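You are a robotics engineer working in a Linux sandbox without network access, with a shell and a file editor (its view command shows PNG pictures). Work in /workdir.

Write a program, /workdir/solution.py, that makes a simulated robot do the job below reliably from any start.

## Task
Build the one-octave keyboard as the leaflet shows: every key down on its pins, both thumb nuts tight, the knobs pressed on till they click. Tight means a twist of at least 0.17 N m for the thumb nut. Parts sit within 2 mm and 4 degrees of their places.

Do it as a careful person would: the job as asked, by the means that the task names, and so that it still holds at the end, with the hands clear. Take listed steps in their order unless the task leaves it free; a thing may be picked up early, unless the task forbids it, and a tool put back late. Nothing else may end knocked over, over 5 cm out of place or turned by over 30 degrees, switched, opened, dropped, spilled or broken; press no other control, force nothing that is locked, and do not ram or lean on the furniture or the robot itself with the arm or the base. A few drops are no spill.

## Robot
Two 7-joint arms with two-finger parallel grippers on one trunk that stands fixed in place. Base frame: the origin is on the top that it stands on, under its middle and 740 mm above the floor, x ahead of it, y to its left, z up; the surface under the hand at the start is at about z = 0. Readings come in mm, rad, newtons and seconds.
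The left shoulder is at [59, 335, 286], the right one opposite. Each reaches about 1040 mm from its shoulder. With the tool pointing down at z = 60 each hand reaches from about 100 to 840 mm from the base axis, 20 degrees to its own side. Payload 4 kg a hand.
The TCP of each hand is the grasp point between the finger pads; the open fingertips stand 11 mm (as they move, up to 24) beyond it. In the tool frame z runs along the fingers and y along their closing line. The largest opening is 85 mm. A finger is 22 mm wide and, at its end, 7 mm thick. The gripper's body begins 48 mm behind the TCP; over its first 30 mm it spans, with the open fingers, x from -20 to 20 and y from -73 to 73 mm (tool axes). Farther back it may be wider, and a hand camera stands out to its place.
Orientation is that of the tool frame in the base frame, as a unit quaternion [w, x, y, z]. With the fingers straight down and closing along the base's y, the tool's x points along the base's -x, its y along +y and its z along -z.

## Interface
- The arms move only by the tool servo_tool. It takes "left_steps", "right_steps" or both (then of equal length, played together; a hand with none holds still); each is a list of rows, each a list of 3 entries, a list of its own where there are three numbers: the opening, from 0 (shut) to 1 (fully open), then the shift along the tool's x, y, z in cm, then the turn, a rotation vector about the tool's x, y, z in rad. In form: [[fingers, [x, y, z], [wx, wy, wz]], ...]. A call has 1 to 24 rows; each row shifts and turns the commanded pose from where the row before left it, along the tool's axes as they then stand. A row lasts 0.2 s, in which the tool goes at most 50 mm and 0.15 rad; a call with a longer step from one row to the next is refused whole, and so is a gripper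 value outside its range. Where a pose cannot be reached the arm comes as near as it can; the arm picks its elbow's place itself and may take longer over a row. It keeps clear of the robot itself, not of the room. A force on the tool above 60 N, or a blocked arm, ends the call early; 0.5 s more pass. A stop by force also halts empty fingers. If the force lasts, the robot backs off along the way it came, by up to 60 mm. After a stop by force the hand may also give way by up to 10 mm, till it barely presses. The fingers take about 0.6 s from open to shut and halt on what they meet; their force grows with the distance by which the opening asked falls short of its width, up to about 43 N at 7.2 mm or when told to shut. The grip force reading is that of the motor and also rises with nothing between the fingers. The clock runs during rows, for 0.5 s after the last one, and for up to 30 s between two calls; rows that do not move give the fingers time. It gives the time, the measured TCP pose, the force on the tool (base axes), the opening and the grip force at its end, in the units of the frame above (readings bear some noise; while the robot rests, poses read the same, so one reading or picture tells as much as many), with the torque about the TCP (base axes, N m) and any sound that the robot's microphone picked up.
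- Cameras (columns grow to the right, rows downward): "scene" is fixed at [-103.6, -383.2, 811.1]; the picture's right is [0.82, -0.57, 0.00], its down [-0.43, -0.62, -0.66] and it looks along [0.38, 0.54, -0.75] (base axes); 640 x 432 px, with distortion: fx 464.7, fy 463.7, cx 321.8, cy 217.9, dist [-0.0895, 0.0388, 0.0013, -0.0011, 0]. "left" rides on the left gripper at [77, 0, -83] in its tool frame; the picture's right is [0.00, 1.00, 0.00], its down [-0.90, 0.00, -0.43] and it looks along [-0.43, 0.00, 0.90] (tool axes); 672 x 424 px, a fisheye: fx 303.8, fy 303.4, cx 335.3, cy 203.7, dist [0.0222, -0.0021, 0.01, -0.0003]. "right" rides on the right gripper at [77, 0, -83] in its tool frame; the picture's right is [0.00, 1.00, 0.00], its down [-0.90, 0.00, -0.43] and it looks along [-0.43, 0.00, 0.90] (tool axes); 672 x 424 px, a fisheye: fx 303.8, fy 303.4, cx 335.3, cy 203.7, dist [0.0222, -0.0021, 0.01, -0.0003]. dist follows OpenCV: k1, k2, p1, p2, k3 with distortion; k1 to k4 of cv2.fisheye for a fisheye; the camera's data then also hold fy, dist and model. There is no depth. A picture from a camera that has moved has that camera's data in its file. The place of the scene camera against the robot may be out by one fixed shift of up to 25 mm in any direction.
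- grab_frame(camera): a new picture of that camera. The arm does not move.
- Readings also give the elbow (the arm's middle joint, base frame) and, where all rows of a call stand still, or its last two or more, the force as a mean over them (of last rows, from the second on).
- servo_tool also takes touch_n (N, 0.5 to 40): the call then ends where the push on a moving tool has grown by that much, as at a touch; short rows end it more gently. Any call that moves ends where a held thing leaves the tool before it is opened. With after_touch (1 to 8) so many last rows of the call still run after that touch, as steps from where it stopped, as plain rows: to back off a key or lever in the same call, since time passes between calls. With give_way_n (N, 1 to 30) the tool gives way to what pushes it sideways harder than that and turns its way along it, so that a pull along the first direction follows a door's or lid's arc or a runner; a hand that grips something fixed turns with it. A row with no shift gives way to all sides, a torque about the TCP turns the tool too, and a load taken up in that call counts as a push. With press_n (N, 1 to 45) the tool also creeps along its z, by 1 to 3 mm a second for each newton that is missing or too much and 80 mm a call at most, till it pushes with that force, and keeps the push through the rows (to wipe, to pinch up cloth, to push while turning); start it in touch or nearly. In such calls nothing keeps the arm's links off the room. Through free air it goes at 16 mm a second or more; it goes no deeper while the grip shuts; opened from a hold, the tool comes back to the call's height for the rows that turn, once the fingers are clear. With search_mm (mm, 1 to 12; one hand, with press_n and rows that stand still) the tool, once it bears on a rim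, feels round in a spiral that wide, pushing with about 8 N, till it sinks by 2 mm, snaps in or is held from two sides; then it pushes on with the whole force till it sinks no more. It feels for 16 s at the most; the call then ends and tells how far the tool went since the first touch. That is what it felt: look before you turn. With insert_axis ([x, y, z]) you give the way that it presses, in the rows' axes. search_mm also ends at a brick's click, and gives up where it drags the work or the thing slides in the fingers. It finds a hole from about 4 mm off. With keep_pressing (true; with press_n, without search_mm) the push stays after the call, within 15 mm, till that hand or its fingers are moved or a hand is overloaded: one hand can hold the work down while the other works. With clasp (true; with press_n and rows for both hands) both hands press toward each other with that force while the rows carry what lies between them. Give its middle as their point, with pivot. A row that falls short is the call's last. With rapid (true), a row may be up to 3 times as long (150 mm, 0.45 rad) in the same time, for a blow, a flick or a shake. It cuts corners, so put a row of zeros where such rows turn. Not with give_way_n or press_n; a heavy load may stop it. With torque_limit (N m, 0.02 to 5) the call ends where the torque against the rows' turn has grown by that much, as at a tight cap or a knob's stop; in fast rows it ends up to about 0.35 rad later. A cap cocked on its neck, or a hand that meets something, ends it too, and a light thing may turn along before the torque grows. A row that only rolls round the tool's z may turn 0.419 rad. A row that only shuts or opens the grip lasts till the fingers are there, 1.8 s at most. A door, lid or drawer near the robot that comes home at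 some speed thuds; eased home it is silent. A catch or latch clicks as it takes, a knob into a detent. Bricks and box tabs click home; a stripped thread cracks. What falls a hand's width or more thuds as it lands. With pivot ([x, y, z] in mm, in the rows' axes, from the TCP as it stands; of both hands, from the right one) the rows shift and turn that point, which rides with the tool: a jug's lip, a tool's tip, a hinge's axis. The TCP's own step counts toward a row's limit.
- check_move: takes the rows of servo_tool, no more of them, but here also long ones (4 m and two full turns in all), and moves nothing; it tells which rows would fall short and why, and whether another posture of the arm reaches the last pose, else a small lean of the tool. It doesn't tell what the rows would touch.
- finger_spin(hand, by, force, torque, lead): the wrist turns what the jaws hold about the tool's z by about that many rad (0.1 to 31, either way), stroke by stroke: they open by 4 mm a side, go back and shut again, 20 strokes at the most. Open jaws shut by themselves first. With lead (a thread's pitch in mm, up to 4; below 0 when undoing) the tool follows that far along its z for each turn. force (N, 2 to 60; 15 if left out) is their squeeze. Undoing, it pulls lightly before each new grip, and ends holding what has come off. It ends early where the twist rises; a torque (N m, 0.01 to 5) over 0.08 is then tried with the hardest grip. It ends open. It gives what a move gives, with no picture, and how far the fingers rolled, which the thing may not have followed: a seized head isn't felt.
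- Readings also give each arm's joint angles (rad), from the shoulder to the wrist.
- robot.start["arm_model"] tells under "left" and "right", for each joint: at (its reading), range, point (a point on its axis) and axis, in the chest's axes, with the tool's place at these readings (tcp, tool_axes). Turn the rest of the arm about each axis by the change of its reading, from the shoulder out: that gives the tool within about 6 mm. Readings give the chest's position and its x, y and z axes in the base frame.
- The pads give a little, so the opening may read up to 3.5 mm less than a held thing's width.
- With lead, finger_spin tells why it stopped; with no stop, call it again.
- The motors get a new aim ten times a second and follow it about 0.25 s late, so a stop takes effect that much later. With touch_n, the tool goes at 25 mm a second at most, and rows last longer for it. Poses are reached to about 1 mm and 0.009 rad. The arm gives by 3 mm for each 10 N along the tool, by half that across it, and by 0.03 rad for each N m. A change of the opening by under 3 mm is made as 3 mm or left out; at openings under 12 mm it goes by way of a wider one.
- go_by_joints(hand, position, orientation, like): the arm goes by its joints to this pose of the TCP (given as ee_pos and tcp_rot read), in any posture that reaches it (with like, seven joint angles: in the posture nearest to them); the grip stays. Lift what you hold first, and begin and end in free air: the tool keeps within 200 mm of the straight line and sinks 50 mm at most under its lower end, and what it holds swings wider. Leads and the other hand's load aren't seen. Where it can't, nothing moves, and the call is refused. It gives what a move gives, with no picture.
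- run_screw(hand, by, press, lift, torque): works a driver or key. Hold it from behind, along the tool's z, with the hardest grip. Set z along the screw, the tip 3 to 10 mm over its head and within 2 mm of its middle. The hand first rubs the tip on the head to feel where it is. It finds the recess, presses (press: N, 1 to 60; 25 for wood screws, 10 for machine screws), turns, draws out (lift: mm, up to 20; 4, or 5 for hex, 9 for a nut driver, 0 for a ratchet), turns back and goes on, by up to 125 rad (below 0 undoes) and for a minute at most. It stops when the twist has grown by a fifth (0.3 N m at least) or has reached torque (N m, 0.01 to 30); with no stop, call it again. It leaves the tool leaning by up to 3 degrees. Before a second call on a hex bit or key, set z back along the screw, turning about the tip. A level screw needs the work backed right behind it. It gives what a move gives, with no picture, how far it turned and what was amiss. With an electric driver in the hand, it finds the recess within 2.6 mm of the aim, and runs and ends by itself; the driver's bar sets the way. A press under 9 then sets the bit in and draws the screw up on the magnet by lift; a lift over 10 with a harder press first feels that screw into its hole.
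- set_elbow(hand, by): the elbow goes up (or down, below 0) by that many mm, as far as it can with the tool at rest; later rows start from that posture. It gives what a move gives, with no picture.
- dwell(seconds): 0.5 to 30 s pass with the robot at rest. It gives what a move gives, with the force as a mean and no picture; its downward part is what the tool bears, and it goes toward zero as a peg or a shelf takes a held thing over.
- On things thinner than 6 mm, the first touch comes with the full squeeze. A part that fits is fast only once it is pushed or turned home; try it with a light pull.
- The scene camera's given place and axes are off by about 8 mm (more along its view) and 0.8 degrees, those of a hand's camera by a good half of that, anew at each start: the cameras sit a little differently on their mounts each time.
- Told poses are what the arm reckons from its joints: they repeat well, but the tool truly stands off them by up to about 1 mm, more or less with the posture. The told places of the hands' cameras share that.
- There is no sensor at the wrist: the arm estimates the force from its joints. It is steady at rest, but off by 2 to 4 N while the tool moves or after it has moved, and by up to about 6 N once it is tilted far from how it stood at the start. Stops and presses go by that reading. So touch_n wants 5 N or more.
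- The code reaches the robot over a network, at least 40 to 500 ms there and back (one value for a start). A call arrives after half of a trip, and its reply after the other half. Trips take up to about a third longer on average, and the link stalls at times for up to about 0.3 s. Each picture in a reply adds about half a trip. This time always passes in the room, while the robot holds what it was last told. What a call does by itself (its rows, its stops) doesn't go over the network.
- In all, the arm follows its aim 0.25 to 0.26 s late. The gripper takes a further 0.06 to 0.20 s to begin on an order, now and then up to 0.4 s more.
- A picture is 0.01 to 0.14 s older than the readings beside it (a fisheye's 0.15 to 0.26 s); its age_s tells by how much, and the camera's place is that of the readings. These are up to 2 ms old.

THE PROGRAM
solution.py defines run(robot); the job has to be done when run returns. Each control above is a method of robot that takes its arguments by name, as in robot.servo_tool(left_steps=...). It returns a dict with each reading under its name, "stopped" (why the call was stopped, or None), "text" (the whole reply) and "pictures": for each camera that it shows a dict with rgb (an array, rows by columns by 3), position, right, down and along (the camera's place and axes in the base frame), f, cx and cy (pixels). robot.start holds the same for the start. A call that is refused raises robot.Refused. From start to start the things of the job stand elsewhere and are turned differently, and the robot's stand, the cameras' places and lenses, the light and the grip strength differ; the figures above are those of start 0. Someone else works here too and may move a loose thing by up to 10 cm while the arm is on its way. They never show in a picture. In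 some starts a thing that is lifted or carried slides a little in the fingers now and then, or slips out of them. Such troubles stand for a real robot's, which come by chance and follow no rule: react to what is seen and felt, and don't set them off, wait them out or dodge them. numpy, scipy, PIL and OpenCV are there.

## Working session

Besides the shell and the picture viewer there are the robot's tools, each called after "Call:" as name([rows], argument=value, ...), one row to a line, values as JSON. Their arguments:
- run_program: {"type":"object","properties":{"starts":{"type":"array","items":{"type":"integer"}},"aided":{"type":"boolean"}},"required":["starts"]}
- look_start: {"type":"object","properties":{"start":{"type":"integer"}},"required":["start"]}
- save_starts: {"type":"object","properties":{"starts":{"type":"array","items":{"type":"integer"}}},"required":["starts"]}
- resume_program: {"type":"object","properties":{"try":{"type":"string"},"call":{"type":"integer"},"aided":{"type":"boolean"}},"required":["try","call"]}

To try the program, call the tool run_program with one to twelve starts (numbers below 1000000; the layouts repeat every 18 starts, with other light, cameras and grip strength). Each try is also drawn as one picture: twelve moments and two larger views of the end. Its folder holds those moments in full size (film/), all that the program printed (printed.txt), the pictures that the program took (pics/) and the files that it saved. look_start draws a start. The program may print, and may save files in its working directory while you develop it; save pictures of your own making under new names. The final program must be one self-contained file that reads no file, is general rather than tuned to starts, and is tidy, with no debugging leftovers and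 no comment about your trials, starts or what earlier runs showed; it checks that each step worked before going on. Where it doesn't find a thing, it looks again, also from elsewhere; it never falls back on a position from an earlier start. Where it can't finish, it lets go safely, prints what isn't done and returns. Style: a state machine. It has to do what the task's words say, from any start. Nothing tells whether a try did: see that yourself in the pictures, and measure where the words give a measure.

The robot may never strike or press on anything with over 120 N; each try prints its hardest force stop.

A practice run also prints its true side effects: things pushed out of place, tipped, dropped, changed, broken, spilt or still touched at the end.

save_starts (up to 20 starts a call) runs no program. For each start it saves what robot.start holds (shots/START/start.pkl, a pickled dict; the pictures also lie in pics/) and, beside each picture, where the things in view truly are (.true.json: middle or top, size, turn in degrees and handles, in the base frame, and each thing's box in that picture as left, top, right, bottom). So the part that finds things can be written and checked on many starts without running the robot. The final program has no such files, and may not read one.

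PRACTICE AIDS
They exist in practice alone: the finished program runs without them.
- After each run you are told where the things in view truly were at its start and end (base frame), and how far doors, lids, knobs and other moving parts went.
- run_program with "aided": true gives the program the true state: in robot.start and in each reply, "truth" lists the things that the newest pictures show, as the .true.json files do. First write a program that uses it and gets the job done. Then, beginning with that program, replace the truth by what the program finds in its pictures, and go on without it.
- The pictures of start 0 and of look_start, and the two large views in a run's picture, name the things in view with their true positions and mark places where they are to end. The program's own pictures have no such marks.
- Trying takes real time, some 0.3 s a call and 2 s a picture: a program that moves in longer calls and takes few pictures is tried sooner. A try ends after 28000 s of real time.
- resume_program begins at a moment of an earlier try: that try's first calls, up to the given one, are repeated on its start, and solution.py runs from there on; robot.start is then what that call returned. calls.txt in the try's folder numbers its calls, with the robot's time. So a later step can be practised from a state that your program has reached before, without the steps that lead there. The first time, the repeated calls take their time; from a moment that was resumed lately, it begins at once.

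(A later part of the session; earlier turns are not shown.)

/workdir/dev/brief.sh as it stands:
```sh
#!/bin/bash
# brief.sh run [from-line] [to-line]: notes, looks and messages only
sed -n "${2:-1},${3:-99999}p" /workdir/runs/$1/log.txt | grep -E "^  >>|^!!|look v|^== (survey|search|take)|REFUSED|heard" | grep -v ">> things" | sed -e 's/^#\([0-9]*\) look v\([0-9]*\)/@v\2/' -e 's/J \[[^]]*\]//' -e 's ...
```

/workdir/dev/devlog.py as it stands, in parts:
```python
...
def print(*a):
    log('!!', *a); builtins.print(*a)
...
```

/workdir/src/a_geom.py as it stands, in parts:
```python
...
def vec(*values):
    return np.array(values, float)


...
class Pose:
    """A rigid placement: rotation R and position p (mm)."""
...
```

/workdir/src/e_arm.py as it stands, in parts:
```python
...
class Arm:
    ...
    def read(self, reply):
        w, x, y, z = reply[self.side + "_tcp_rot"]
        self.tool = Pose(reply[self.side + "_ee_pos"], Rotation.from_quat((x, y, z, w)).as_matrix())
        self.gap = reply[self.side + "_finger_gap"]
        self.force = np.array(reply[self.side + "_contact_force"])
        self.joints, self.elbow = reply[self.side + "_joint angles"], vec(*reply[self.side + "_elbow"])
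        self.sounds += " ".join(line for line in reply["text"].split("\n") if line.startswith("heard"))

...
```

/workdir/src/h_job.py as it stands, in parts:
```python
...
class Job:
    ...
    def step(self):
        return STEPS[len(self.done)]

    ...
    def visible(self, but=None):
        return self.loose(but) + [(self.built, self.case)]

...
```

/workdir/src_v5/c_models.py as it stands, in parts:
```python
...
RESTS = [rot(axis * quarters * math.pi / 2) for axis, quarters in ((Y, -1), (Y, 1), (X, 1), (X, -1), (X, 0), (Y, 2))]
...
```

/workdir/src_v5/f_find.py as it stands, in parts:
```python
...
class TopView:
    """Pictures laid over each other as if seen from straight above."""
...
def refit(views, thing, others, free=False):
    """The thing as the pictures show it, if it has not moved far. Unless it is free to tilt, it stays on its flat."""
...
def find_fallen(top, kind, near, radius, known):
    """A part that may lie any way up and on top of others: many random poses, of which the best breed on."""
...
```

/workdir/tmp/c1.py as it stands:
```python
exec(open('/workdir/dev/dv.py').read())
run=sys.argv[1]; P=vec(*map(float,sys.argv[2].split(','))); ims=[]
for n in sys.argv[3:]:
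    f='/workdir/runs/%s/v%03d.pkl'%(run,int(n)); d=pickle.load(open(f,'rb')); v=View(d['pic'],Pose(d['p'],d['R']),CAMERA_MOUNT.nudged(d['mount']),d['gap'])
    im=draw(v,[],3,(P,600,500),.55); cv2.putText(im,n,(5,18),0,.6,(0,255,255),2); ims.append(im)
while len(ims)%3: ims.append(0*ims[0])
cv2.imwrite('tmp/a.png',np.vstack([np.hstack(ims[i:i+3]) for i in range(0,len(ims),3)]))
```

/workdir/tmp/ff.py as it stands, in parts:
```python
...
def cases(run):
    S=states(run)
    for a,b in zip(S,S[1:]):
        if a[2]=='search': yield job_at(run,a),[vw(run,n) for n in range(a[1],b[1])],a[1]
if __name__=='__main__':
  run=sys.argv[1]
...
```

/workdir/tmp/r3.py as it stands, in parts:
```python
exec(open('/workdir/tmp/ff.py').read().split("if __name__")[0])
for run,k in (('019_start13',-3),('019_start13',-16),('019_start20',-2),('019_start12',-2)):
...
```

Call:
run_program(starts=[37,39,40,42,43,44,46,50,52,53], aided=true)

```text
start 37: the program ran to its end; ended at 2022 s after 1083 calls; force stops 0; side effects: none; picture: runs/022_start37/film.png
truly, at the start (base frame, mm): keyboard case middle [330.0, 80.0, 30.0], turned -90.0 degrees; white piano key middle [388.0, -84.0, 8.0], turned 115.0 degrees; white piano key middle [160.0, 211.0, 8.0], turned 92.0 degrees; white piano key middle [159.0, 400.0, 8.0], turned -97.0 degrees; white piano key middle [269.0, -238.0, 8.0], turned -94.0 degrees; white piano key middle [148.0, -6.0, 8.0], turned -71.0 degrees; white piano key middle [317.0, 350.0, 8.0], turned -84.0 degrees; white piano key middle [180.0, -158.0, 8.0], turned -92.0 degrees; white piano key middle [232.0, 270.0, 8.0], turned -83.0 degrees; black piano key middle [591.0, 359.0, 14.0], turned -106.0 degrees; black piano key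 middle [448.0, 253.0, 14.0], turned 76.0 degrees; black piano key middle [579.0, 429.0, 14.0], turned 63.0 degrees; black piano key middle [400.0, 448.0, 14.0], turned -151.0 degrees; black piano key middle [475.0, 352.0, 14.0], turned -157.0 degrees; top panel middle [487.0, 82.0, 16.0], turned -91.0 degrees; thumb nut middle [593.0, -215.0, 7.0], turned 10.0 degrees
truly, at the end (base frame, mm): keyboard case middle [330.0, 80.0, 30.0], turned -90.0 degrees; white piano key middle [312.0, 162.0, 25.0], turned -90.0 degrees; white piano key middle [312.0, 44.0, 25.0], turned -90.0 degrees; white piano key middle [312.0, 21.0, 25.0], turned -90.0 degrees; white piano key middle [312.0, 91.0, 25.0], turned -90.0 degrees; white piano key middle [313.0, 68.0, 25.0], turned -90.0 degrees; white piano key middle [312.0, 139.0, 25.0], turned -90.0 degrees; white piano key middle [312.0, 115.0, 25.0], turned -90.0 degrees; white piano key middle [313.0, -3.0, 25.0], turned -90.0 degrees; black piano key middle [336.0, 56.0, 31.0], turned -90.0 degrees; black piano key middle [336.0, 150.0, 31.0], turned -90.0 degrees; black piano key middle [336.0, 32.0, 31.0], turned -90.0 degrees; black piano key middle [336.0, 80.0, 31.0], turned -90.0 degrees; black piano key middle [335.0, 127.0, 31.0], turned -90.0 degrees; top panel middle [386.0, 79.0, 41.0], turned -90.0 degrees; thumb nut middle [394.0, -16.0, 54.0], turned 11.0 degrees
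white key B: it slipped from the fingers
white key C': it slipped from the fingers
white key C': no longer where it was
white key C': set down, to be gripped anew
white key C': not as it was seen before
white key C': no longer where it was
white key C': set down, to be gripped anew
white key C': set down, to be gripped anew
black key F#: it slipped from the fingers
black key G#: it slipped from the fingers
black key G#: set down, to be gripped anew
black key G#: set down, to be gripped anew
black key A#: it slipped from the fingers
black key A#: set down, to be gripped anew
panel: it slipped from the fingers
panel: out of reach
panel: out of reach
right thumb nut: it slipped from the fingers
pitch knob: it slipped from the fingers
level knob: it slipped from the fingers
level knob: set down, to be gripped anew
level knob: not as it was seen before
level knob: set down, to be gripped anew

start 39: the program ran to its end; ended at 1688 s after 838 calls; force stops 0; side effects: none; picture: runs/022_start39/film.png
truly, at the start (base frame, mm): keyboard case middle [213.0, 114.0, 30.0], turned 5.0 degrees; white piano key middle [322.0, -126.0, 8.0], turned -94.0 degrees; white piano key middle [184.0, 351.0, 8.0], turned 162.0 degrees; white piano key middle [440.0, 463.0, 8.0], turned 54.0 degrees; white piano key middle [133.0, -221.0, 8.0], turned -110.0 degrees; white piano key middle [300.0, -13.0, 8.0], turned -89.0 degrees; white piano key middle [299.0, 305.0, 8.0], turned -94.0 degrees; white piano key middle [323.0, -205.0, 8.0], turned -67.0 degrees; white piano key middle [369.0, 255.0, 8.0], turned -85.0 degrees; black piano key middle [384.0, 62.0, 14.0], turned 3.0 degrees; black piano key middle [289.0, 397.0, 14.0], turned 120.0 degrees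; black piano key middle [479.0, 245.0, 14.0], turned -37.0 degrees; black piano key middle [427.0, 322.0, 14.0], turned -102.0 degrees; black piano key middle [489.0, 389.0, 14.0], turned -92.0 degrees; top panel middle [480.0, 80.0, 16.0], turned -90.0 degrees; thumb nut middle [437.0, -321.0, 7.0], turned 46.0 degrees
truly, at the end (base frame, mm): keyboard case middle [213.0, 114.0, 30.0], turned 5.0 degrees; white piano key middle [133.0, 89.0, 25.0], turned 5.0 degrees; white piano key middle [249.0, 99.0, 25.0], turned 5.0 degrees; white piano key middle [273.0, 101.0, 25.0], turned 5.0 degrees; white piano key middle [203.0, 95.0, 25.0], turned 5.0 degrees; white piano key middle [156.0, 91.0, 25.0], turned 5.0 degrees; white piano key middle [226.0, 98.0, 25.0], turned 5.0 degrees; white piano key middle [179.0, 93.0, 25.0], turned 5.0 degrees; white piano key middle [296.0, 104.0, 25.0], turned 5.0 degrees; black piano key middle [142.0, 114.0, 31.0], turned 5.0 degrees; black piano key middle [236.0, 122.0, 31.0], turned 5.0 degrees; black piano key middle [212.0, 120.0, 31.0], turned 5.0 degrees; black piano key middle [166.0, 115.0, 31.0], turned 5.0 degrees; black piano key middle [259.0, 124.0, 31.0], turned 5.0 degrees; top panel middle [208.0, 169.0, 41.0], turned 5.0 degrees; thumb nut middle [303.0, 186.0, 54.0], turned 93.0 degrees
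white key F: set down, to be gripped anew
white key A: set down, to be gripped anew
white key B: it slipped from the fingers
white key B: set down, to be gripped anew
white key B: set down, to be gripped anew
panel: it slipped from the fingers
right thumb nut: it slipped from the fingers

start 40: the program ran to its end; ended at 2076 s after 964 calls; force stops 0; side effects: none; picture: runs/022_start40/film.png
truly, at the start (base frame, mm): keyboard case middle [332.0, -23.0, 30.0], turned -87.0 degrees; white piano key middle [337.0, -192.0, 8.0], turned -80.0 degrees; white piano key middle [271.0, 123.0, 8.0], turned 91.0 degrees; white piano key middle [306.0, 289.0, 8.0], turned -90.0 degrees; white piano key middle [231.0, -333.0, 8.0], turned -82.0 degrees; white piano key middle [169.0, 45.0, 8.0], turned -171.0 degrees; white piano key middle [313.0, 235.0, 8.0], turned -90.0 degrees; white piano key middle [320.0, -272.0, 8.0], turned -79.0 degrees; white piano key middle [247.0, 183.0, 8.0], turned -86.0 degrees; black piano key middle [555.0, 267.0, 14.0], turned 100.0 degrees; black piano key middle [470.0, 219.0, 14.0], turned -76.0 degrees; black piano key middle [135.0, 231.0, 14.0], turned -35.0 degrees; black piano key middle [488.0, 341.0, 14.0], turned 130.0 degrees; black piano key middle [383.0, 364.0, 14.0], turned -18.0 degrees; top panel middle [478.0, -7.0, 16.0], turned -86.0 degrees; thumb nut middle [472.0, -357.0, 7.0], turned 71.0 degrees
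truly, at the end (base frame, mm): keyboard case middle [332.0, -23.0, 30.0], turned -87.0 degrees; white piano key middle [310.0, 58.0, 25.0], turned -87.0 degrees; white piano key middle [317.0, -59.0, 25.0], turned -87.0 degrees; white piano key middle [313.0, 11.0, 25.0], turned -87.0 degrees; white piano key middle [314.0, -12.0, 25.0], turned -87.0 degrees; white piano key middle [315.0, -36.0, 25.0], turned -87.0 degrees; white piano key middle [312.0, 35.0, 25.0], turned -87.0 degrees; white piano key middle [318.0, -83.0, 25.0], turned -87.0 degrees; white piano key middle [319.0, -106.0, 25.0], turned -87.0 degrees; black piano key middle [339.0, -46.0, 31.0], turned -87.0 degrees; black piano key middle [334.0, 47.0, 31.0], turned -87.0 degrees; black piano key middle [340.0, -70.0, 31.0], turned -87.0 degrees; black piano key middle [338.0, -22.0, 31.0], turned -87.0 degrees; black piano key middle [335.0, 24.0, 31.0], turned -87.0 degrees; top panel middle [388.0, -20.0, 41.0], turned -87.0 degrees; thumb nut middle [402.0, -115.0, 54.0], turned -138.0 degrees
white key C: no longer where it was
white key C: it slipped from the fingers
white key D: it slipped from the fingers
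white key D: set down, to be gripped anew
white key D: set down, to be gripped anew
black key F#: it slipped from the fingers
black key F#: set down, to be gripped anew
black key A#: it slipped from the fingers
black key A#: set down, to be gripped anew
black key A#: set down, to be gripped anew
right thumb nut: it slipped from the fingers
right thumb nut: set down, to be gripped anew
right thumb nut: set down, to be gripped anew

start 42: the program ran to its end; ended at 2156 s after 956 calls; force stops 0; side effects: none; picture: runs/022_start42/film.png
truly, at the start (base frame, mm): keyboard case middle [329.0, -26.0, 30.0], turned -86.0 degrees; white piano key middle [294.0, -220.0, 8.0], turned -86.0 degrees; white piano key middle [316.0, 130.0, 8.0], turned -98.0 degrees; white piano key middle [292.0, 304.0, 8.0], turned -114.0 degrees; white piano key middle [246.0, -341.0, 8.0], turned -93.0 degrees; white piano key middle [331.0, -176.0, 8.0], turned -90.0 degrees; white piano key middle [294.0, 234.0, 8.0], turned -86.0 degrees; white piano key middle [305.0, -293.0, 8.0], turned -88.0 degrees; white piano key middle [309.0, 179.0, 8.0], turned -90.0 degrees; black piano key middle [572.0, 304.0, 14.0], turned -150.0 degrees; black piano key middle [447.0, 169.0, 14.0], turned -103.0 degrees; black piano key middle [400.0, 247.0, 14.0], turned -9.0 degrees; black piano key middle [468.0, 367.0, 14.0], turned 57.0 degrees; black piano key middle [461.0, 260.0, 14.0], turned 39.0 degrees; top panel middle [476.0, -9.0, 16.0], turned -86.0 degrees; thumb nut middle [433.0, -341.0, 7.0], turned -57.0 degrees
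truly, at the end (base frame, mm): keyboard case middle [330.0, -26.0, 30.0], turned -86.0 degrees; white piano key middle [307.0, 55.0, 25.0], turned -86.0 degrees; white piano key middle [315.0, -62.0, 25.0], turned -87.0 degrees; white piano key middle [310.0, 8.0, 25.0], turned -86.0 degrees; white piano key middle [311.0, -16.0, 25.0], turned -87.0 degrees; white piano key middle [309.0, 31.0, 25.0], turned -86.0 degrees; white piano key middle [313.0, -39.0, 25.0], turned -86.0 degrees; white piano key middle [316.0, -86.0, 25.0], turned -86.0 degrees; white piano key middle [318.0, -110.0, 25.0], turned -86.0 degrees; black piano key middle [335.0, -26.0, 31.0], turned -86.0 degrees; black piano key middle [330.0, 44.0, 31.0], turned -87.0 degrees; black piano key middle [338.0, -73.0, 31.0], turned -87.0 degrees; black piano key middle [336.0, -50.0, 31.0], turned -87.0 degrees; black piano key middle [333.0, 21.0, 31.0], turned -87.0 degrees; top panel middle [385.0, -23.0, 41.0], turned -87.0 degrees; thumb nut middle [388.0, 73.0, 54.0], turned -37.0 degrees
white key C: something is in the way of the fingers
white key C: no longer where it was
black key C#: it slipped from the fingers
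black key D#: it slipped from the fingers
black key D#: something is in the way of the fingers
black key D#: set down, to be gripped anew
black key D#: set down, to be gripped anew
black key A#: it slipped from the fingers
left thumb nut: it slipped from the fingers
right thumb nut: it slipped from the fingers
pitch knob: it slipped from the fingers
pitch knob: cannot be seen over its place
pitch knob: set down, to be gripped anew
tone knob: it slipped from the fingers

start 43: the program ran to its end; ended at 1036 s after 678 calls; force stops 0; side effects: none; picture: runs/022_start43/film.png
truly, at the start (base frame, mm): keyboard case middle [338.0, 33.0, 30.0], turned -93.0 degrees; white piano key middle [402.0, -184.0, 8.0], turned 94.0 degrees; white piano key middle [318.0, 219.0, 8.0], turned -97.0 degrees; white piano key middle [308.0, 371.0, 8.0], turned -102.0 degrees; white piano key middle [380.0, -296.0, 8.0], turned -81.0 degrees; white piano key middle [172.0, -6.0, 8.0], turned 178.0 degrees; white piano key middle [324.0, 285.0, 8.0], turned -86.0 degrees; white piano key middle [300.0, -234.0, 8.0], turned 90.0 degrees; white piano key middle [152.0, 139.0, 8.0], turned 20.0 degrees; black piano key middle [567.0, 311.0, 14.0], turned -32.0 degrees; black piano key middle [443.0, 220.0, 14.0], turned -121.0 degrees; black piano key middle [441.0, 399.0, 14.0], turned -173.0 degrees; black piano key middle [464.0, 311.0, 14.0], turned -102.0 degrees; black piano key middle [514.0, 391.0, 14.0], turned -2.0 degrees; top panel middle [480.0, 30.0, 16.0], turned -90.0 degrees; thumb nut middle [301.0, -143.0, 7.0], turned -60.0 degrees
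truly, at the end (base frame, mm): keyboard case middle [338.0, 33.0, 30.0], turned -93.0 degrees; white piano key middle [323.0, 116.0, 25.0], turned -93.0 degrees; white piano key middle [322.0, 92.0, 25.0], turned -92.0 degrees; white piano key middle [308.0, 371.0, 8.0], turned -102.0 degrees; white piano key middle [388.0, -153.0, 11.0], turned -73.0 degrees; white piano key middle [172.0, -6.0, 8.0], turned 178.0 degrees; white piano key middle [324.0, 285.0, 8.0], turned -86.0 degrees; white piano key middle [321.0, 69.0, 25.0], turned -93.0 degrees; white piano key middle [152.0, 139.0, 8.0], turned 20.0 degrees; black piano key middle [567.0, 311.0, 14.0], turned -32.0 degrees; black piano key middle [443.0, 220.0, 14.0], turned -121.0 degrees; black piano key middle [441.0, 399.0, 14.0], turned -173.0 degrees; black piano key middle [464.0, 311.0, 14.0], turned -102.0 degrees; black piano key middle [514.0, 391.0, 14.0], turned -2.0 degrees; top panel middle [480.0, 30.0, 16.0], turned -90.0 degrees; thumb nut middle [301.0, -143.0, 7.0], turned -60.0 degrees
white key D: it slipped from the fingers
white key F: set down, to be gripped anew
white key F: it slipped from the fingers
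white key F: does not go on its pins
white key F: set down, to be gripped anew
white key F: not as it was seen before
white key F: does not go on its pins
white key F: set down, to be gripped anew
white key F: does not go on its pins
white key F: set down, to be gripped anew
white key F: does not go on its pins
white key F: set down, to be gripped anew
white key F: does not go on its pins
white key F: set down, to be gripped anew
white key F: not as it was seen before
white key F: not as it was seen before
white key F: not as it was seen before
white key F: not as it was seen before
Not done: white key F, white key G, white key A, white key B, white key C', black key C#, black key D#, black key F#, black key G#, black key A#, panel, left thumb nut, right thumb nut, pitch knob, tone knob, level knob

start 44: the program ran to its end; ended at 1670 s after 841 calls; force stops 0; side effects: none; picture: runs/022_start44/film.png
truly, at the start (base frame, mm): keyboard case middle [281.0, -41.0, 30.0], turned -93.0 degrees; white piano key middle [385.0, -342.0, 8.0], turned 180.0 degrees; white piano key middle [203.0, 110.0, 8.0], turned -89.0 degrees; white piano key middle [298.0, 318.0, 8.0], turned -92.0 degrees; white piano key middle [64.0, -129.0, 8.0], turned 172.0 degrees; white piano key middle [134.0, 18.0, 8.0], turned -23.0 degrees; white piano key middle [262.0, 259.0, 8.0], turned -90.0 degrees; white piano key middle [194.0, -287.0, 8.0], turned -90.0 degrees; white piano key middle [275.0, 164.0, 8.0], turned -90.0 degrees; black piano key middle [371.0, 384.0, 14.0], turned -65.0 degrees; black piano key middle [427.0, 193.0, 14.0], turned 80.0 degrees; black piano key middle [502.0, 249.0, 14.0], turned -17.0 degrees; black piano key middle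 [54.0, 141.0, 14.0], turned -28.0 degrees; black piano key middle [424.0, 270.0, 14.0], turned 69.0 degrees; top panel middle [439.0, 26.0, 16.0], turned -91.0 degrees; thumb nut middle [212.0, -202.0, 7.0], turned -51.0 degrees
truly, at the end (base frame, mm): keyboard case middle [282.0, -41.0, 30.0], turned -93.0 degrees; white piano key middle [268.0, 42.0, 25.0], turned -93.0 degrees; white piano key middle [263.0, -51.0, 25.0], turned -93.0 degrees; white piano key middle [266.0, -5.0, 25.0], turned -93.0 degrees; white piano key middle [265.0, -28.0, 25.0], turned -93.0 degrees; white piano key middle [262.0, -75.0, 25.0], turned -93.0 degrees; white piano key middle [267.0, 19.0, 25.0], turned -93.0 degrees; white piano key middle [261.0, -98.0, 25.0], turned -93.0 degrees; white piano key middle [259.0, -122.0, 25.0], turned -93.0 degrees; black piano key middle [284.0, -88.0, 31.0], turned -93.0 degrees; black piano key middle [287.0, -41.0, 31.0], turned -93.0 degrees; black piano key middle [290.0, 6.0, 31.0], turned -93.0 degrees; black piano key middle [286.0, -64.0, 31.0], turned -93.0 degrees; black piano key middle [291.0, 29.0, 31.0], turned -93.0 degrees; top panel middle [337.0, -43.0, 41.0], turned -93.0 degrees; thumb nut middle [340.0, -140.0, 54.0], turned -81.0 degrees
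white key D: the fingers did not get it
white key F: set down, to be gripped anew
white key C': it slipped from the fingers
black key G#: it slipped from the fingers
black key G#: set down, to be gripped anew
black key G#: set down, to be gripped anew
black key A#: it slipped from the fingers
black key A#: set down, to be gripped anew

start 46: the program ran to its end; ended at 1885 s after 956 calls; force stops 0; side effects: none; picture: runs/022_start46/film.png
truly, at the start (base frame, mm): keyboard case middle [337.0, -19.0, 30.0], turned -93.0 degrees; white piano key middle [127.0, -140.0, 8.0], turned 76.0 degrees; white piano key middle [302.0, 133.0, 8.0], turned -94.0 degrees; white piano key middle [423.0, 354.0, 8.0], turned -82.0 degrees; white piano key middle [284.0, -226.0, 8.0], turned -101.0 degrees; white piano key middle [340.0, -171.0, 8.0], turned -90.0 degrees; white piano key middle [280.0, 293.0, 8.0], turned -58.0 degrees; white piano key middle [401.0, -304.0, 8.0], turned -70.0 degrees; white piano key middle [144.0, 68.0, 8.0], turned -23.0 degrees; black piano key middle [474.0, 125.0, 14.0], turned -83.0 degrees; black piano key middle [464.0, 180.0, 14.0], turned 127.0 degrees; black piano key middle [423.0, 272.0, 14.0], turned -120.0 degrees; black piano key middle [332.0, 197.0, 14.0], turned 72.0 degrees; black piano key middle [555.0, 307.0, 14.0], turned 55.0 degrees; top panel middle [480.0, -20.0, 16.0], turned -90.0 degrees; thumb nut middle [501.0, -342.0, 7.0], turned 10.0 degrees
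truly, at the end (base frame, mm): keyboard case middle [338.0, -19.0, 30.0], turned -93.0 degrees; white piano key middle [321.0, -6.0, 25.0], turned -93.0 degrees; white piano key middle [323.0, 41.0, 25.0], turned -93.0 degrees; white piano key middle [322.0, 18.0, 25.0], turned -93.0 degrees; white piano key middle [325.0, 64.0, 25.0], turned -93.0 degrees; white piano key middle [319.0, -29.0, 25.0], turned -93.0 degrees; white piano key middle [318.0, -53.0, 25.0], turned -94.0 degrees; white piano key middle [317.0, -77.0, 25.0], turned -93.0 degrees; white piano key middle [316.0, -100.0, 25.0], turned -93.0 degrees; black piano key middle [343.0, -19.0, 31.0], turned -93.0 degrees; black piano key middle [341.0, -66.0, 31.0], turned -93.0 degrees; black piano key middle [347.0, 52.0, 31.0], turned -93.0 degrees; black piano key middle [346.0, 28.0, 31.0], turned -93.0 degrees; black piano key middle [342.0, -43.0, 31.0], turned -93.0 degrees; top panel middle [393.0, -21.0, 41.0], turned -93.0 degrees; thumb nut middle [396.0, -118.0, 54.0], turned 21.0 degrees
white key A: it slipped from the fingers
white key A: no longer where it was
white key A: set down, to be gripped anew
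white key A: set down, to be gripped anew
black key C#: it slipped from the fingers
black key C#: set down, to be gripped anew
black key D#: it slipped from the fingers
black key D#: set down, to be gripped anew
black key G#: it slipped from the fingers
black key G#: set down, to be gripped anew
black key A#: set down, to be gripped anew
panel: it slipped from the fingers
panel: out of reach
panel: out of reach

start 50: the program ran to its end; ended at 1724 s after 797 calls; force stops 0; side effects: none; picture: runs/022_start50/film.png
truly, at the start (base frame, mm): keyboard case middle [294.0, -29.0, 30.0], turned -92.0 degrees; white piano key middle [340.0, -225.0, 8.0], turned -95.0 degrees; white piano key middle [207.0, 126.0, 8.0], turned -95.0 degrees; white piano key middle [329.0, 327.0, 8.0], turned -80.0 degrees; white piano key middle [338.0, -335.0, 8.0], turned 106.0 degrees; white piano key middle [326.0, -174.0, 8.0], turned -94.0 degrees; white piano key middle [271.0, 246.0, 8.0], turned -72.0 degrees; white piano key middle [315.0, -273.0, 8.0], turned -94.0 degrees; white piano key middle [317.0, 179.0, 8.0], turned -86.0 degrees; black piano key middle [460.0, 119.0, 14.0], turned -119.0 degrees; black piano key middle [435.0, 200.0, 14.0], turned 54.0 degrees; black piano key middle [559.0, 288.0, 14.0], turned -34.0 degrees; black piano key middle [495.0, 296.0, 14.0], turned 7.0 degrees; black piano key middle [424.0, 293.0, 14.0], turned -5.0 degrees; top panel middle [447.0, -57.0, 16.0], turned -90.0 degrees; thumb nut middle [452.0, -341.0, 7.0], turned -121.0 degrees
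truly, at the end (base frame, mm): keyboard case middle [290.0, -30.0, 30.0], turned -93.0 degrees; white piano key middle [277.0, 52.0, 25.0], turned -93.0 degrees; white piano key middle [272.0, -41.0, 25.0], turned -93.0 degrees; white piano key middle [270.0, -88.0, 25.0], turned -93.0 degrees; white piano key middle [273.0, -18.0, 25.0], turned -93.0 degrees; white piano key middle [271.0, -65.0, 25.0], turned -93.0 degrees; white piano key middle [276.0, 29.0, 25.0], turned -93.0 degrees; white piano key middle [275.0, 5.0, 25.0], turned -93.0 degrees; white piano key middle [269.0, -112.0, 25.0], turned -93.0 degrees; black piano key middle [295.0, -54.0, 31.0], turned -93.0 degrees; black piano key middle [296.0, -30.0, 31.0], turned -93.0 degrees; black piano key middle [294.0, -77.0, 31.0], turned -93.0 degrees; black piano key middle [298.0, 16.0, 31.0], turned -93.0 degrees; black piano key middle [300.0, 40.0, 31.0], turned -93.0 degrees; top panel middle [346.0, -33.0, 41.0], turned -93.0 degrees; thumb nut middle [359.0, 62.0, 54.0], turned -97.0 degrees
black key A#: no longer where it was
left thumb nut: it slipped from the fingers
right thumb nut: something is in the way of the fingers
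pitch knob: it slipped from the fingers
level knob: it slipped from the fingers

start 52: the program ran to its end; ended at 1851 s after 933 calls; force stops 0; side effects: none; picture: runs/022_start52/film.png
truly, at the start (base frame, mm): keyboard case middle [318.0, -30.0, 30.0], turned -88.0 degrees; white piano key middle [289.0, -218.0, 8.0], turned -92.0 degrees; white piano key middle [290.0, 137.0, 8.0], turned -87.0 degrees; white piano key middle [433.0, 295.0, 8.0], turned -171.0 degrees; white piano key middle [307.0, -351.0, 8.0], turned -96.0 degrees; white piano key middle [308.0, -176.0, 8.0], turned -90.0 degrees; white piano key middle [332.0, 241.0, 8.0], turned -80.0 degrees; white piano key middle [297.0, -288.0, 8.0], turned -89.0 degrees; white piano key middle [332.0, 186.0, 8.0], turned -89.0 degrees; black piano key middle [420.0, -240.0, 14.0], turned -10.0 degrees; black piano key middle [247.0, 306.0, 14.0], turned -85.0 degrees; black piano key middle [513.0, 258.0, 14.0], turned -115.0 degrees; black piano key middle [609.0, 305.0, 14.0], turned 142.0 degrees; black piano key middle [80.0, 148.0, 14.0], turned 111.0 degrees; top panel middle [483.0, 55.0, 16.0], turned -90.0 degrees; thumb nut middle [563.0, -296.0, 7.0], turned -22.0 degrees
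truly, at the end (base frame, mm): keyboard case middle [319.0, -35.0, 30.0], turned -90.0 degrees; white piano key middle [300.0, 48.0, 25.0], turned -90.0 degrees; white piano key middle [301.0, 24.0, 25.0], turned -90.0 degrees; white piano key middle [301.0, -94.0, 25.0], turned -90.0 degrees; white piano key middle [300.0, -23.0, 25.0], turned -90.0 degrees; white piano key middle [300.0, -46.0, 25.0], turned -90.0 degrees; white piano key middle [301.0, -69.0, 25.0], turned -90.0 degrees; white piano key middle [300.0, 0.0, 25.0], turned -90.0 degrees; white piano key middle [301.0, -117.0, 25.0], turned -90.0 degrees; black piano key middle [324.0, 36.0, 31.0], turned -90.0 degrees; black piano key middle [324.0, -82.0, 31.0], turned -90.0 degrees; black piano key middle [323.0, 12.0, 31.0], turned -90.0 degrees; black piano key middle [324.0, -34.0, 31.0], turned -90.0 degrees; black piano key middle [324.0, -58.0, 31.0], turned -90.0 degrees; top panel middle [373.0, -34.0, 41.0], turned -90.0 degrees; thumb nut middle [382.0, 62.0, 54.0], turned -3.0 degrees
white key A: the fingers did not get it
white key B: it slipped from the fingers
white key B: set down, to be gripped anew
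white key B: set down, to be gripped anew
black key C#: it slipped from the fingers
black key C#: set down, to be gripped anew
black key G#: it slipped from the fingers
black key G#: set down, to be gripped anew
black key A#: it slipped from the fingers
black key A#: set down, to be gripped anew
pitch knob: it slipped from the fingers
pitch knob: set down, to be gripped anew
pitch knob: set down, to be gripped anew

start 53: the program ran to its end; ended at 1833 s after 903 calls; force stops 0; side effects: none; picture: runs/022_start53/film.png
truly, at the start (base frame, mm): keyboard case middle [271.0, -17.0, 30.0], turned -6.0 degrees; white piano key middle [243.0, -234.0, 8.0], turned -87.0 degrees; white piano key middle [216.0, 123.0, 8.0], turned -81.0 degrees; white piano key middle [276.0, 290.0, 8.0], turned -97.0 degrees; white piano key middle [326.0, -324.0, 8.0], turned -88.0 degrees; white piano key middle [211.0, -176.0, 8.0], turned -84.0 degrees; white piano key middle [132.0, 223.0, 8.0], turned 99.0 degrees; white piano key middle [342.0, -281.0, 8.0], turned -89.0 degrees; white piano key middle [321.0, 194.0, 8.0], turned -102.0 degrees; black piano key middle [447.0, 160.0, 14.0], turned -95.0 degrees; black piano key middle [614.0, 250.0, 14.0], turned 177.0 degrees; black piano key middle [515.0, 260.0, 14.0], turned -81.0 degrees; black piano key middle [447.0, 349.0, 14.0], turned -126.0 degrees; black piano key middle [396.0, 264.0, 14.0], turned -114.0 degrees; top panel middle [481.0, -16.0, 16.0], turned -87.0 degrees; thumb nut middle [484.0, -209.0, 7.0], turned 50.0 degrees
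truly, at the end (base frame, mm): keyboard case middle [271.0, -16.0, 30.0], turned -6.0 degrees; white piano key middle [187.0, -26.0, 25.0], turned -6.0 degrees; white piano key middle [281.0, -35.0, 25.0], turned -6.0 degrees; white piano key middle [328.0, -40.0, 25.0], turned -6.0 degrees; white piano key middle [257.0, -32.0, 25.0], turned -6.0 degrees; white piano key middle [211.0, -28.0, 25.0], turned -6.0 degrees; white piano key middle [304.0, -37.0, 25.0], turned -6.0 degrees; white piano key middle [234.0, -30.0, 25.0], turned -6.0 degrees; white piano key middle [351.0, -43.0, 25.0], turned -6.0 degrees; black piano key middle [225.0, -6.0, 31.0], turned -6.0 degrees; black piano key middle [295.0, -13.0, 31.0], turned -5.0 degrees; black piano key middle [271.0, -11.0, 31.0], turned -5.0 degrees; black piano key middle [318.0, -16.0, 31.0], turned -6.0 degrees; black piano key middle [201.0, -3.0, 31.0], turned -6.0 degrees; top panel middle [276.0, 39.0, 41.0], turned -6.0 degrees; thumb nut middle [182.0, 57.0, 54.0], turned 19.0 degrees
white key C: it slipped from the fingers
white key E: the fingers did not get it
white key E: set down, to be gripped anew
white key G: it slipped from the fingers
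white key A: set down, to be gripped anew
black key C#: it slipped from the fingers
black key C#: could not be brought to its place
black key C#: set down, to be gripped anew
black key F#: it slipped from the fingers
black key A#: it slipped from the fingers
```

```bash
cd /workdir; n=$(grep -n "white key F: it slipped" runs/022_start43/log.txt | cut -d: -f1); W=210 dev/brief.sh 022_start43 $((n-8)) $((n+110)) | grep -v ">> case"; echo ...; W=210 dev/brief.sh 022_start43 | tail -14; for r in 37 46; do n=$(grep -n "panel: it slipped" runs/022_start$r/log.txt | cut -d: -f1); W=210 dev/brief.sh 022_start$r $((n-8)) $((n+120)) | head -16; done
```

```text
!! white key F: it slipped from the fingers
== search (3 done)
@v032 @v033 @v034  >> searched <white key0 [ 316.89 -209.11 1.39] yaw -80.5 up [0. 0. 1.] m0.46> 0 False
 >> chosen white key F left <white key0 [ 316.89 -209.11 1.39] yaw -80.5 up [0. 0. 1.] m0.46> grip [-3. 15. 33.] lean [0. 0.] open 31 rel 7 cost 0.40
@v035  >> seen <white key0 [ 317.25 -208.94 0.83] yaw -80.4 up [0. 0. 1.] m0.42> [-0.11 0.38 -0.56 -0.05 0. 1.38]
@v036  >> held [-0.3 0.89 -1.45 38.57 -0.45 -1.01] 0.54 0.43
 >> inserted 22.67 [ 0.53 0.06 -0.02 -2.87 4.22 -1.1 ] [0.3 0.9 0.3]
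@v037  >> held [ 0.17 -0.63 0.09 -90. 0.14 -2.67] 0.68 0.48
 >> inserted 16.98 [-0.23 0.42 -0.02 0.67 -0.5 4.36] [0.1 2.7 0.5]
@v038  >> held [-0.12 -0.32 -0.19 5.27 -0.17 -0.13] 0.40 0.29
 >> inserted 21.30 [-1.23 0.12 0. -1.49 4.79 1.64] [-1.1 2. 0.5]
@v039  >> held [ 0.17 2.09 -0.51 -62.3 0.18 -2.73] 0.66 0.48
 >> inserted 17.03 [ 0.34 -1.44 0.01 -3.22 1.61 -0.53] [1.4 1.9 1.5]
!! white key F: does not go on its pins
!! white key F: set down, to be gripped anew
== survey (3 done)
@v040 @v041 @v042 @v043 @v044 @v045 
...
@v109  >> seen <white key2 [ 387.4 -149.59 0.91] yaw -90.2 up [-0. -0. 1.] m0.58> [-0.79 -0.37 0.07 0.18 -0.01 -5.42]
!! white key F: not as it was seen before
 >> chosen white key F right <white key0 [307.78 370.96 -0.22] yaw -102.3 up [-0. 0. 1.] m0.61> grip [-3. 15. 33.] lean [ 0.2 -0. ] open 33 rel 7 cost 1.57
@v110  >> seen <white key2 [308.38 371.06 1.14] yaw -102.3 up [0. 0. 1.] m0.81> [-0.23 0.57 1.36 0.79 -1.16 0.27]
!! white key F: not as it was seen before
== survey (3 done)
@v111 @v112 @v113 @v114 @v115 @v116 @v117 @v118 @v119 @v120 == take_stock (3 done)
 >> chosen white key F right <white key0 [ 386.54 -156.13 0.63] yaw -90.2 up [-0. 0. 1.] m0.42> grip [-3. 15. 33.] lean [ 0. -0.] open 31 rel 7 cost 0.40
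@v121  >> seen <white key2 [ 387.53 -155.47 0.85] yaw 89.6 up [ 0. -0. 1.] m0.57> [ -0.66 0.99 0.22 -0.03 -0.41 3139.59]
!! white key F: not as it was seen before
 >> chosen white key F right <white key0 [308.18 370.75 0.43] yaw -102.2 up [-0. 0. 1.] m0.61> grip [-3. 15. 33.] lean [-0.2 0. ] open 33 rel 7 cost 1.45
@v122  >> seen <white key2 [308.45 371.33 0.88] yaw -102.3 up [-0. -0. 1.] m0.61> [-0.63 0.14 0.45 -0.61 0.26 -1.79]
!! white key F: not as it was seen before
!! Not done: white key F, white key G, white key A, white key B, white key C', black key C#, black key D#, black key F#, black key G#, black key A#, panel, left thumb nut, right thumb nut, pitch knob, tone knob
!! HOOK drops at [383.88 80.27 92.59] yaw -90.3 up [-0. 0.01 1. ]
!! panel: it slipped from the fingers
== search (13 done)
@v096 @v097 @v098  >> case [-0.24 0.01 -0.1 0.05 0.49 -0.16] 0.53 2824
 >> case moved [-0.23 0.01 -0.1 0.07 0.51 -0.18] 0.53 2821
 >> searched <panel [385.52 80.19 41.33] yaw -89.9 up [ 0. -0. 1.] m0.55> 0 True
!! panel: out of reach
== search (13 done)
@v099 @v100 @v101  >> case [-0.11 0.06 -0.11 -0.09 0.1 -0.11] 0.53 2801
 >> case moved [-0.1 0.06 -0.11 -0.1 0.12 -0.11] 0.53 2803
 >> searched <panel [385.6 80.18 41.3 ] yaw -89.9 up [-0. -0. 1.] m0.52> 0 True
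!! panel: out of reach
== search (13 done)
@v102 @v103 @v104  >> case [ 0.1 0.06 0.11 -0.25 0.51 0.81] 0.53 2784
 >> case moved [ 0.12 0.05 0.11 -0.24 0.64 0.7 ] 0.53 2787
 >> searched <panel [385.64 79.81 41.3 ] yaw -89.9 up [-0.01 -0. 1. ] m0.55> 0 True
!! HOOK drops at [391.95 -21.82 91.74] yaw -93.2 up [ 0. -0. 1.]
!! panel: it slipped from the fingers
== search (13 done)
@v089 @v090 @v091  >> case [-0.28 -0.37 0.11 0.52 -0.07 1.42] 0.52 2726
 >> case moved [-0.28 -0.38 0.1 0.53 -0.06 1.47] 0.51 2718
 >> searched <panel [391.65 -23.13 41.26] yaw -93.5 up [-0. -0. 1.] m0.59> 0 True
!! panel: out of reach
== search (13 done)
@v092 @v093 @v094  >> case [-0.07 0.32 -0.09 0.44 -0.01 2.23] 0.51 2735
 >> case moved [-0.07 0.32 -0.09 0.43 -0.01 2.28] 0.51 2730
 >> searched <panel [391.9 -22.99 41.38] yaw -93.4 up [-0. -0. 1.] m0.58> 0 True
!! panel: out of reach
== search (13 done)
@v095 @v096 @v097  >> case [-0.04 -0.1 0.05 0.26 0.13 -1.06] 0.52 2738
 >> case moved [-0.03 -0.1 0.05 0.27 0.11 -1.08] 0.52 2740
 >> searched <panel [391.81 -22.96 41.28] yaw -93.4 up [-0. -0. 1.] m0.58> 0 True
```

```bash
cd /workdir && python tmp/c1.py 022_start43 317,-209,10 32 33 34 35 109 121; n=$(grep -n "panel: it slipped" runs/022_start37/log.txt | cut -d: -f1); sed -n $((n+10)),$((n+90))p runs/022_start37/log.txt | grep "check \|^==\|>> chosen" | cut -c1-200 | head -24
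```

```text
== return_to_seat (13 done) real 1844 cpu 155
== search (13 done) real 1844 cpu 155
== return_to_seat (13 done) real 1875 cpu 162
== search (13 done) real 1875 cpu 162
== choose (13 done) real 1906 cpu 169
  >> chosen panel left <panel [385.64  79.81  41.3 ] yaw -89.9 up [-0.01 -0.    1.  ] m0.55> grip [-24.   0.  21.] lean [-0.    0.01] open 72 rel 0 cost 0.00
== approach (13 done) real 1913 cpu 169
== grip (13 done) real 1916 cpu 169
== carry (13 done) real 1927 cpu 169
== align (13 done) real 1933 cpu 169
== insert (13 done) real 1935 cpu 170
== release (13 done) real 1945 cpu 170
== press (13 done) real 1948 cpu 170
== check (13 done) real 1961 cpu 170
== accept (13 done) real 1966 cpu 170
== choose (14 done) real 1966 cpu 170
  >> chosen left thumb nut left <thumb nut [ 489.05 -116.83   -1.41] yaw 0.0 up [-0.  0.  1.] m0.69> grip [ 0.  0. 28.] lean [0. 0.] open 38 rel 0 cost 0.11
== approach (14 done) real 1970 cpu 172
== grip (14 done) real 1981 cpu 172
== carry (14 done) real 1988 cpu 172
```

View /workdir/tmp/a.png

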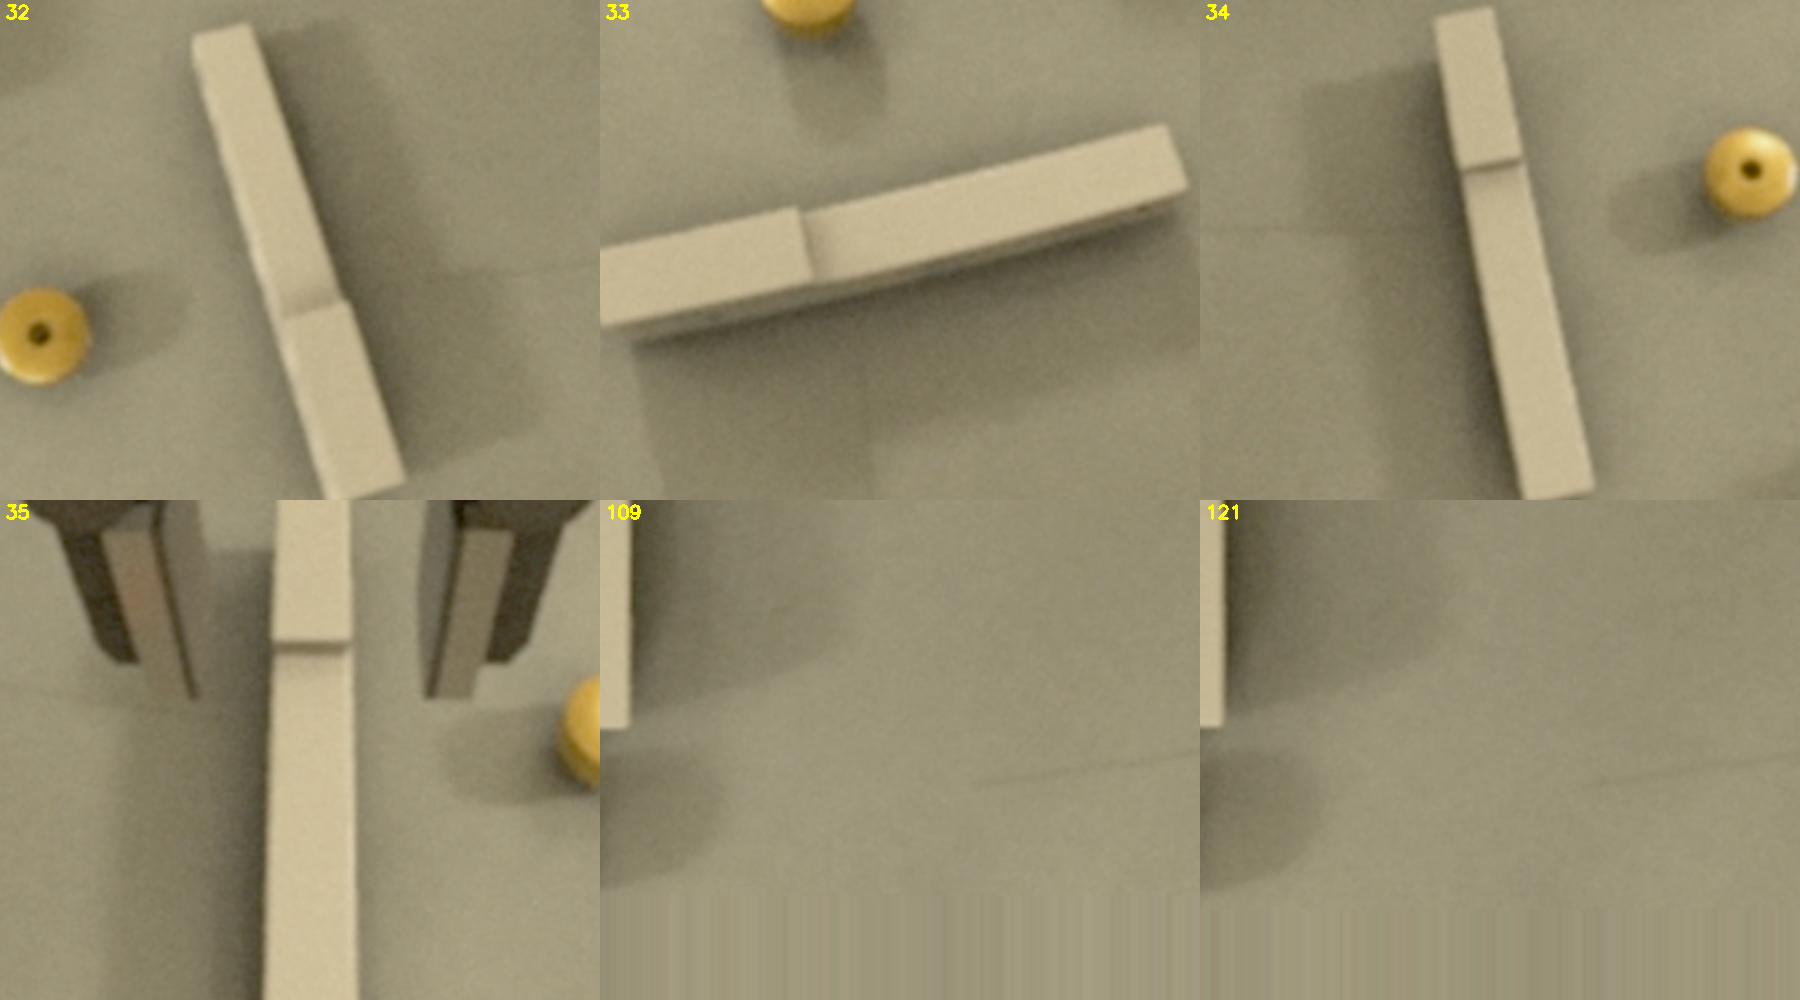

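```bash
cd /workdir && sed -n 1,58p src/c_models.py | grep -n "def white_shape" -A24; grep -n "def merit" -A16 src/b_vision.py; grep -n "def agreement" -A12 src/b_vision.py; cat > tmp/r5.py <<'EOF'
exec(open('/workdir/tmp/ff.py').read().split("if __name__")[0])
run='022_start43'
for job,V,n in cases(run):
    if n!=32: continue
    known=job.visible(); f=find_fallen(TopView(V),job.step.kind,job.lost,140,known); print(f.pose.p,f.pose.R[2],f.merit)
    for piv in (f.kind.middle, vec(f.kind.holds[0][0],0,8)):
      for rest in RESTS:
        if abs(rest[1,1])>.9:
            t=replace(f,pose=f.pose@Pose(piv,rest)@Pose(-piv)); a=refit(V,refit(V,t,known,True),known,True)
            print(piv,a.pose.p,a.pose.R[2],round(a.merit,2),a.propped)
EOF
python tmp/r5.py
```

```text
45:def white_shape(left_notch, right_notch):
46-    shape = Shape(2.0)
47-    head, notch, end = 11.4, -19, 64
48-    left, right = -5.75 if left_notch else -head, 5.75 if right_notch else head
49-    shape.prism([(-head, -end), (head, -end)] + [(head, notch), (right, notch)] * right_notch
50-                + [(right, end), (left, end)] + [(left, notch), (-head, notch)] * left_notch, 1, 16)
51-    shape.block((-head, -end, 0), (head, notch, 16))
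52-    shape.block((left, -end, 0), (right, end, 16))
53-    shape.ring(0, WHITE_HOLE, 16, 1.8, hole=True, count=12)
54-    for y in (WHITE_HOLE, HEAD_HOLE):
55-        shape.ring(0, y, 0, 1.8, up=-1, hole=True, count=12)
56-    return shape
57-
58-
289:def merit(views, shape, pose, others=()):
290-    """The same, beyond what chance gives at that spot."""
291-    beside = [pose.nudged(vec(x, y, 0, 0, 0, 0)) for x in (-5, 5) for y in (-5, 5)]
292-    return agreement(views, shape, pose, others) - np.mean([agreement(views, shape, place, others) for place in beside])
281:def agreement(views, shape, pose, others=()):
282-    """The share of a shape's edges that show in the pictures. Its ends count as much as its sides."""
283-    matches = [match_edges(view, shape, pose, 2, others) for view in views]
284-    shown = np.concatenate([match.trust * (abs(match.misses(pose)) < 0.9) for match in matches])
285-    lengthwise = np.concatenate([abs(shape.edges[match.index, 4]) > 0.7 for match in matches])
286-    return np.mean([shown[group].sum() / (group.sum() + 4) for group in (lengthwise, ~lengthwise)])
287-
288-
289-def merit(views, shape, pose, others=()):
290-    """The same, beyond what chance gives at that spot."""
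291-    beside = [pose.nudged(vec(x, y, 0, 0, 0, 0)) for x in (-5, 5) for y in (-5, 5)]
292-    return agreement(views, shape, pose, others) - np.mean([agreement(views, shape, place, others) for place in beside])
[ 316.89  -209.114    1.389] [0.001 0.    1.   ] 0.4516019978165997
[0. 0. 8.] [ 318.072 -214.462   12.554] [0.996 0.017 0.085] 0.43 False
[0. 0. 8.] [ 315.163 -198.666    8.593] [-0.998 -0.06  -0.001] 0.51 False
[0. 0. 8.] [ 316.785 -209.007    2.346] [-0.003 -0.039  0.999] 0.46 False
[0. 0. 8.] [ 316.385 -203.621   18.168] [ 0.009 -0.031 -0.999] 0.3 False
[-2.8  0.   8. ] [ 318.089 -214.453   12.594] [0.996 0.02  0.085] 0.44 False
[-2.8  0.   8. ] [ 315.165 -198.668    8.591] [-0.998 -0.06  -0.001] 0.51 False
[-2.8  0.   8. ] [ 316.785 -209.007    2.346] [-0.003 -0.039  0.999] 0.46 False
[-2.8  0.   8. ] [ 316.38  -203.573   18.575] [ 0.004 -0.036 -0.999] 0.32 False
```

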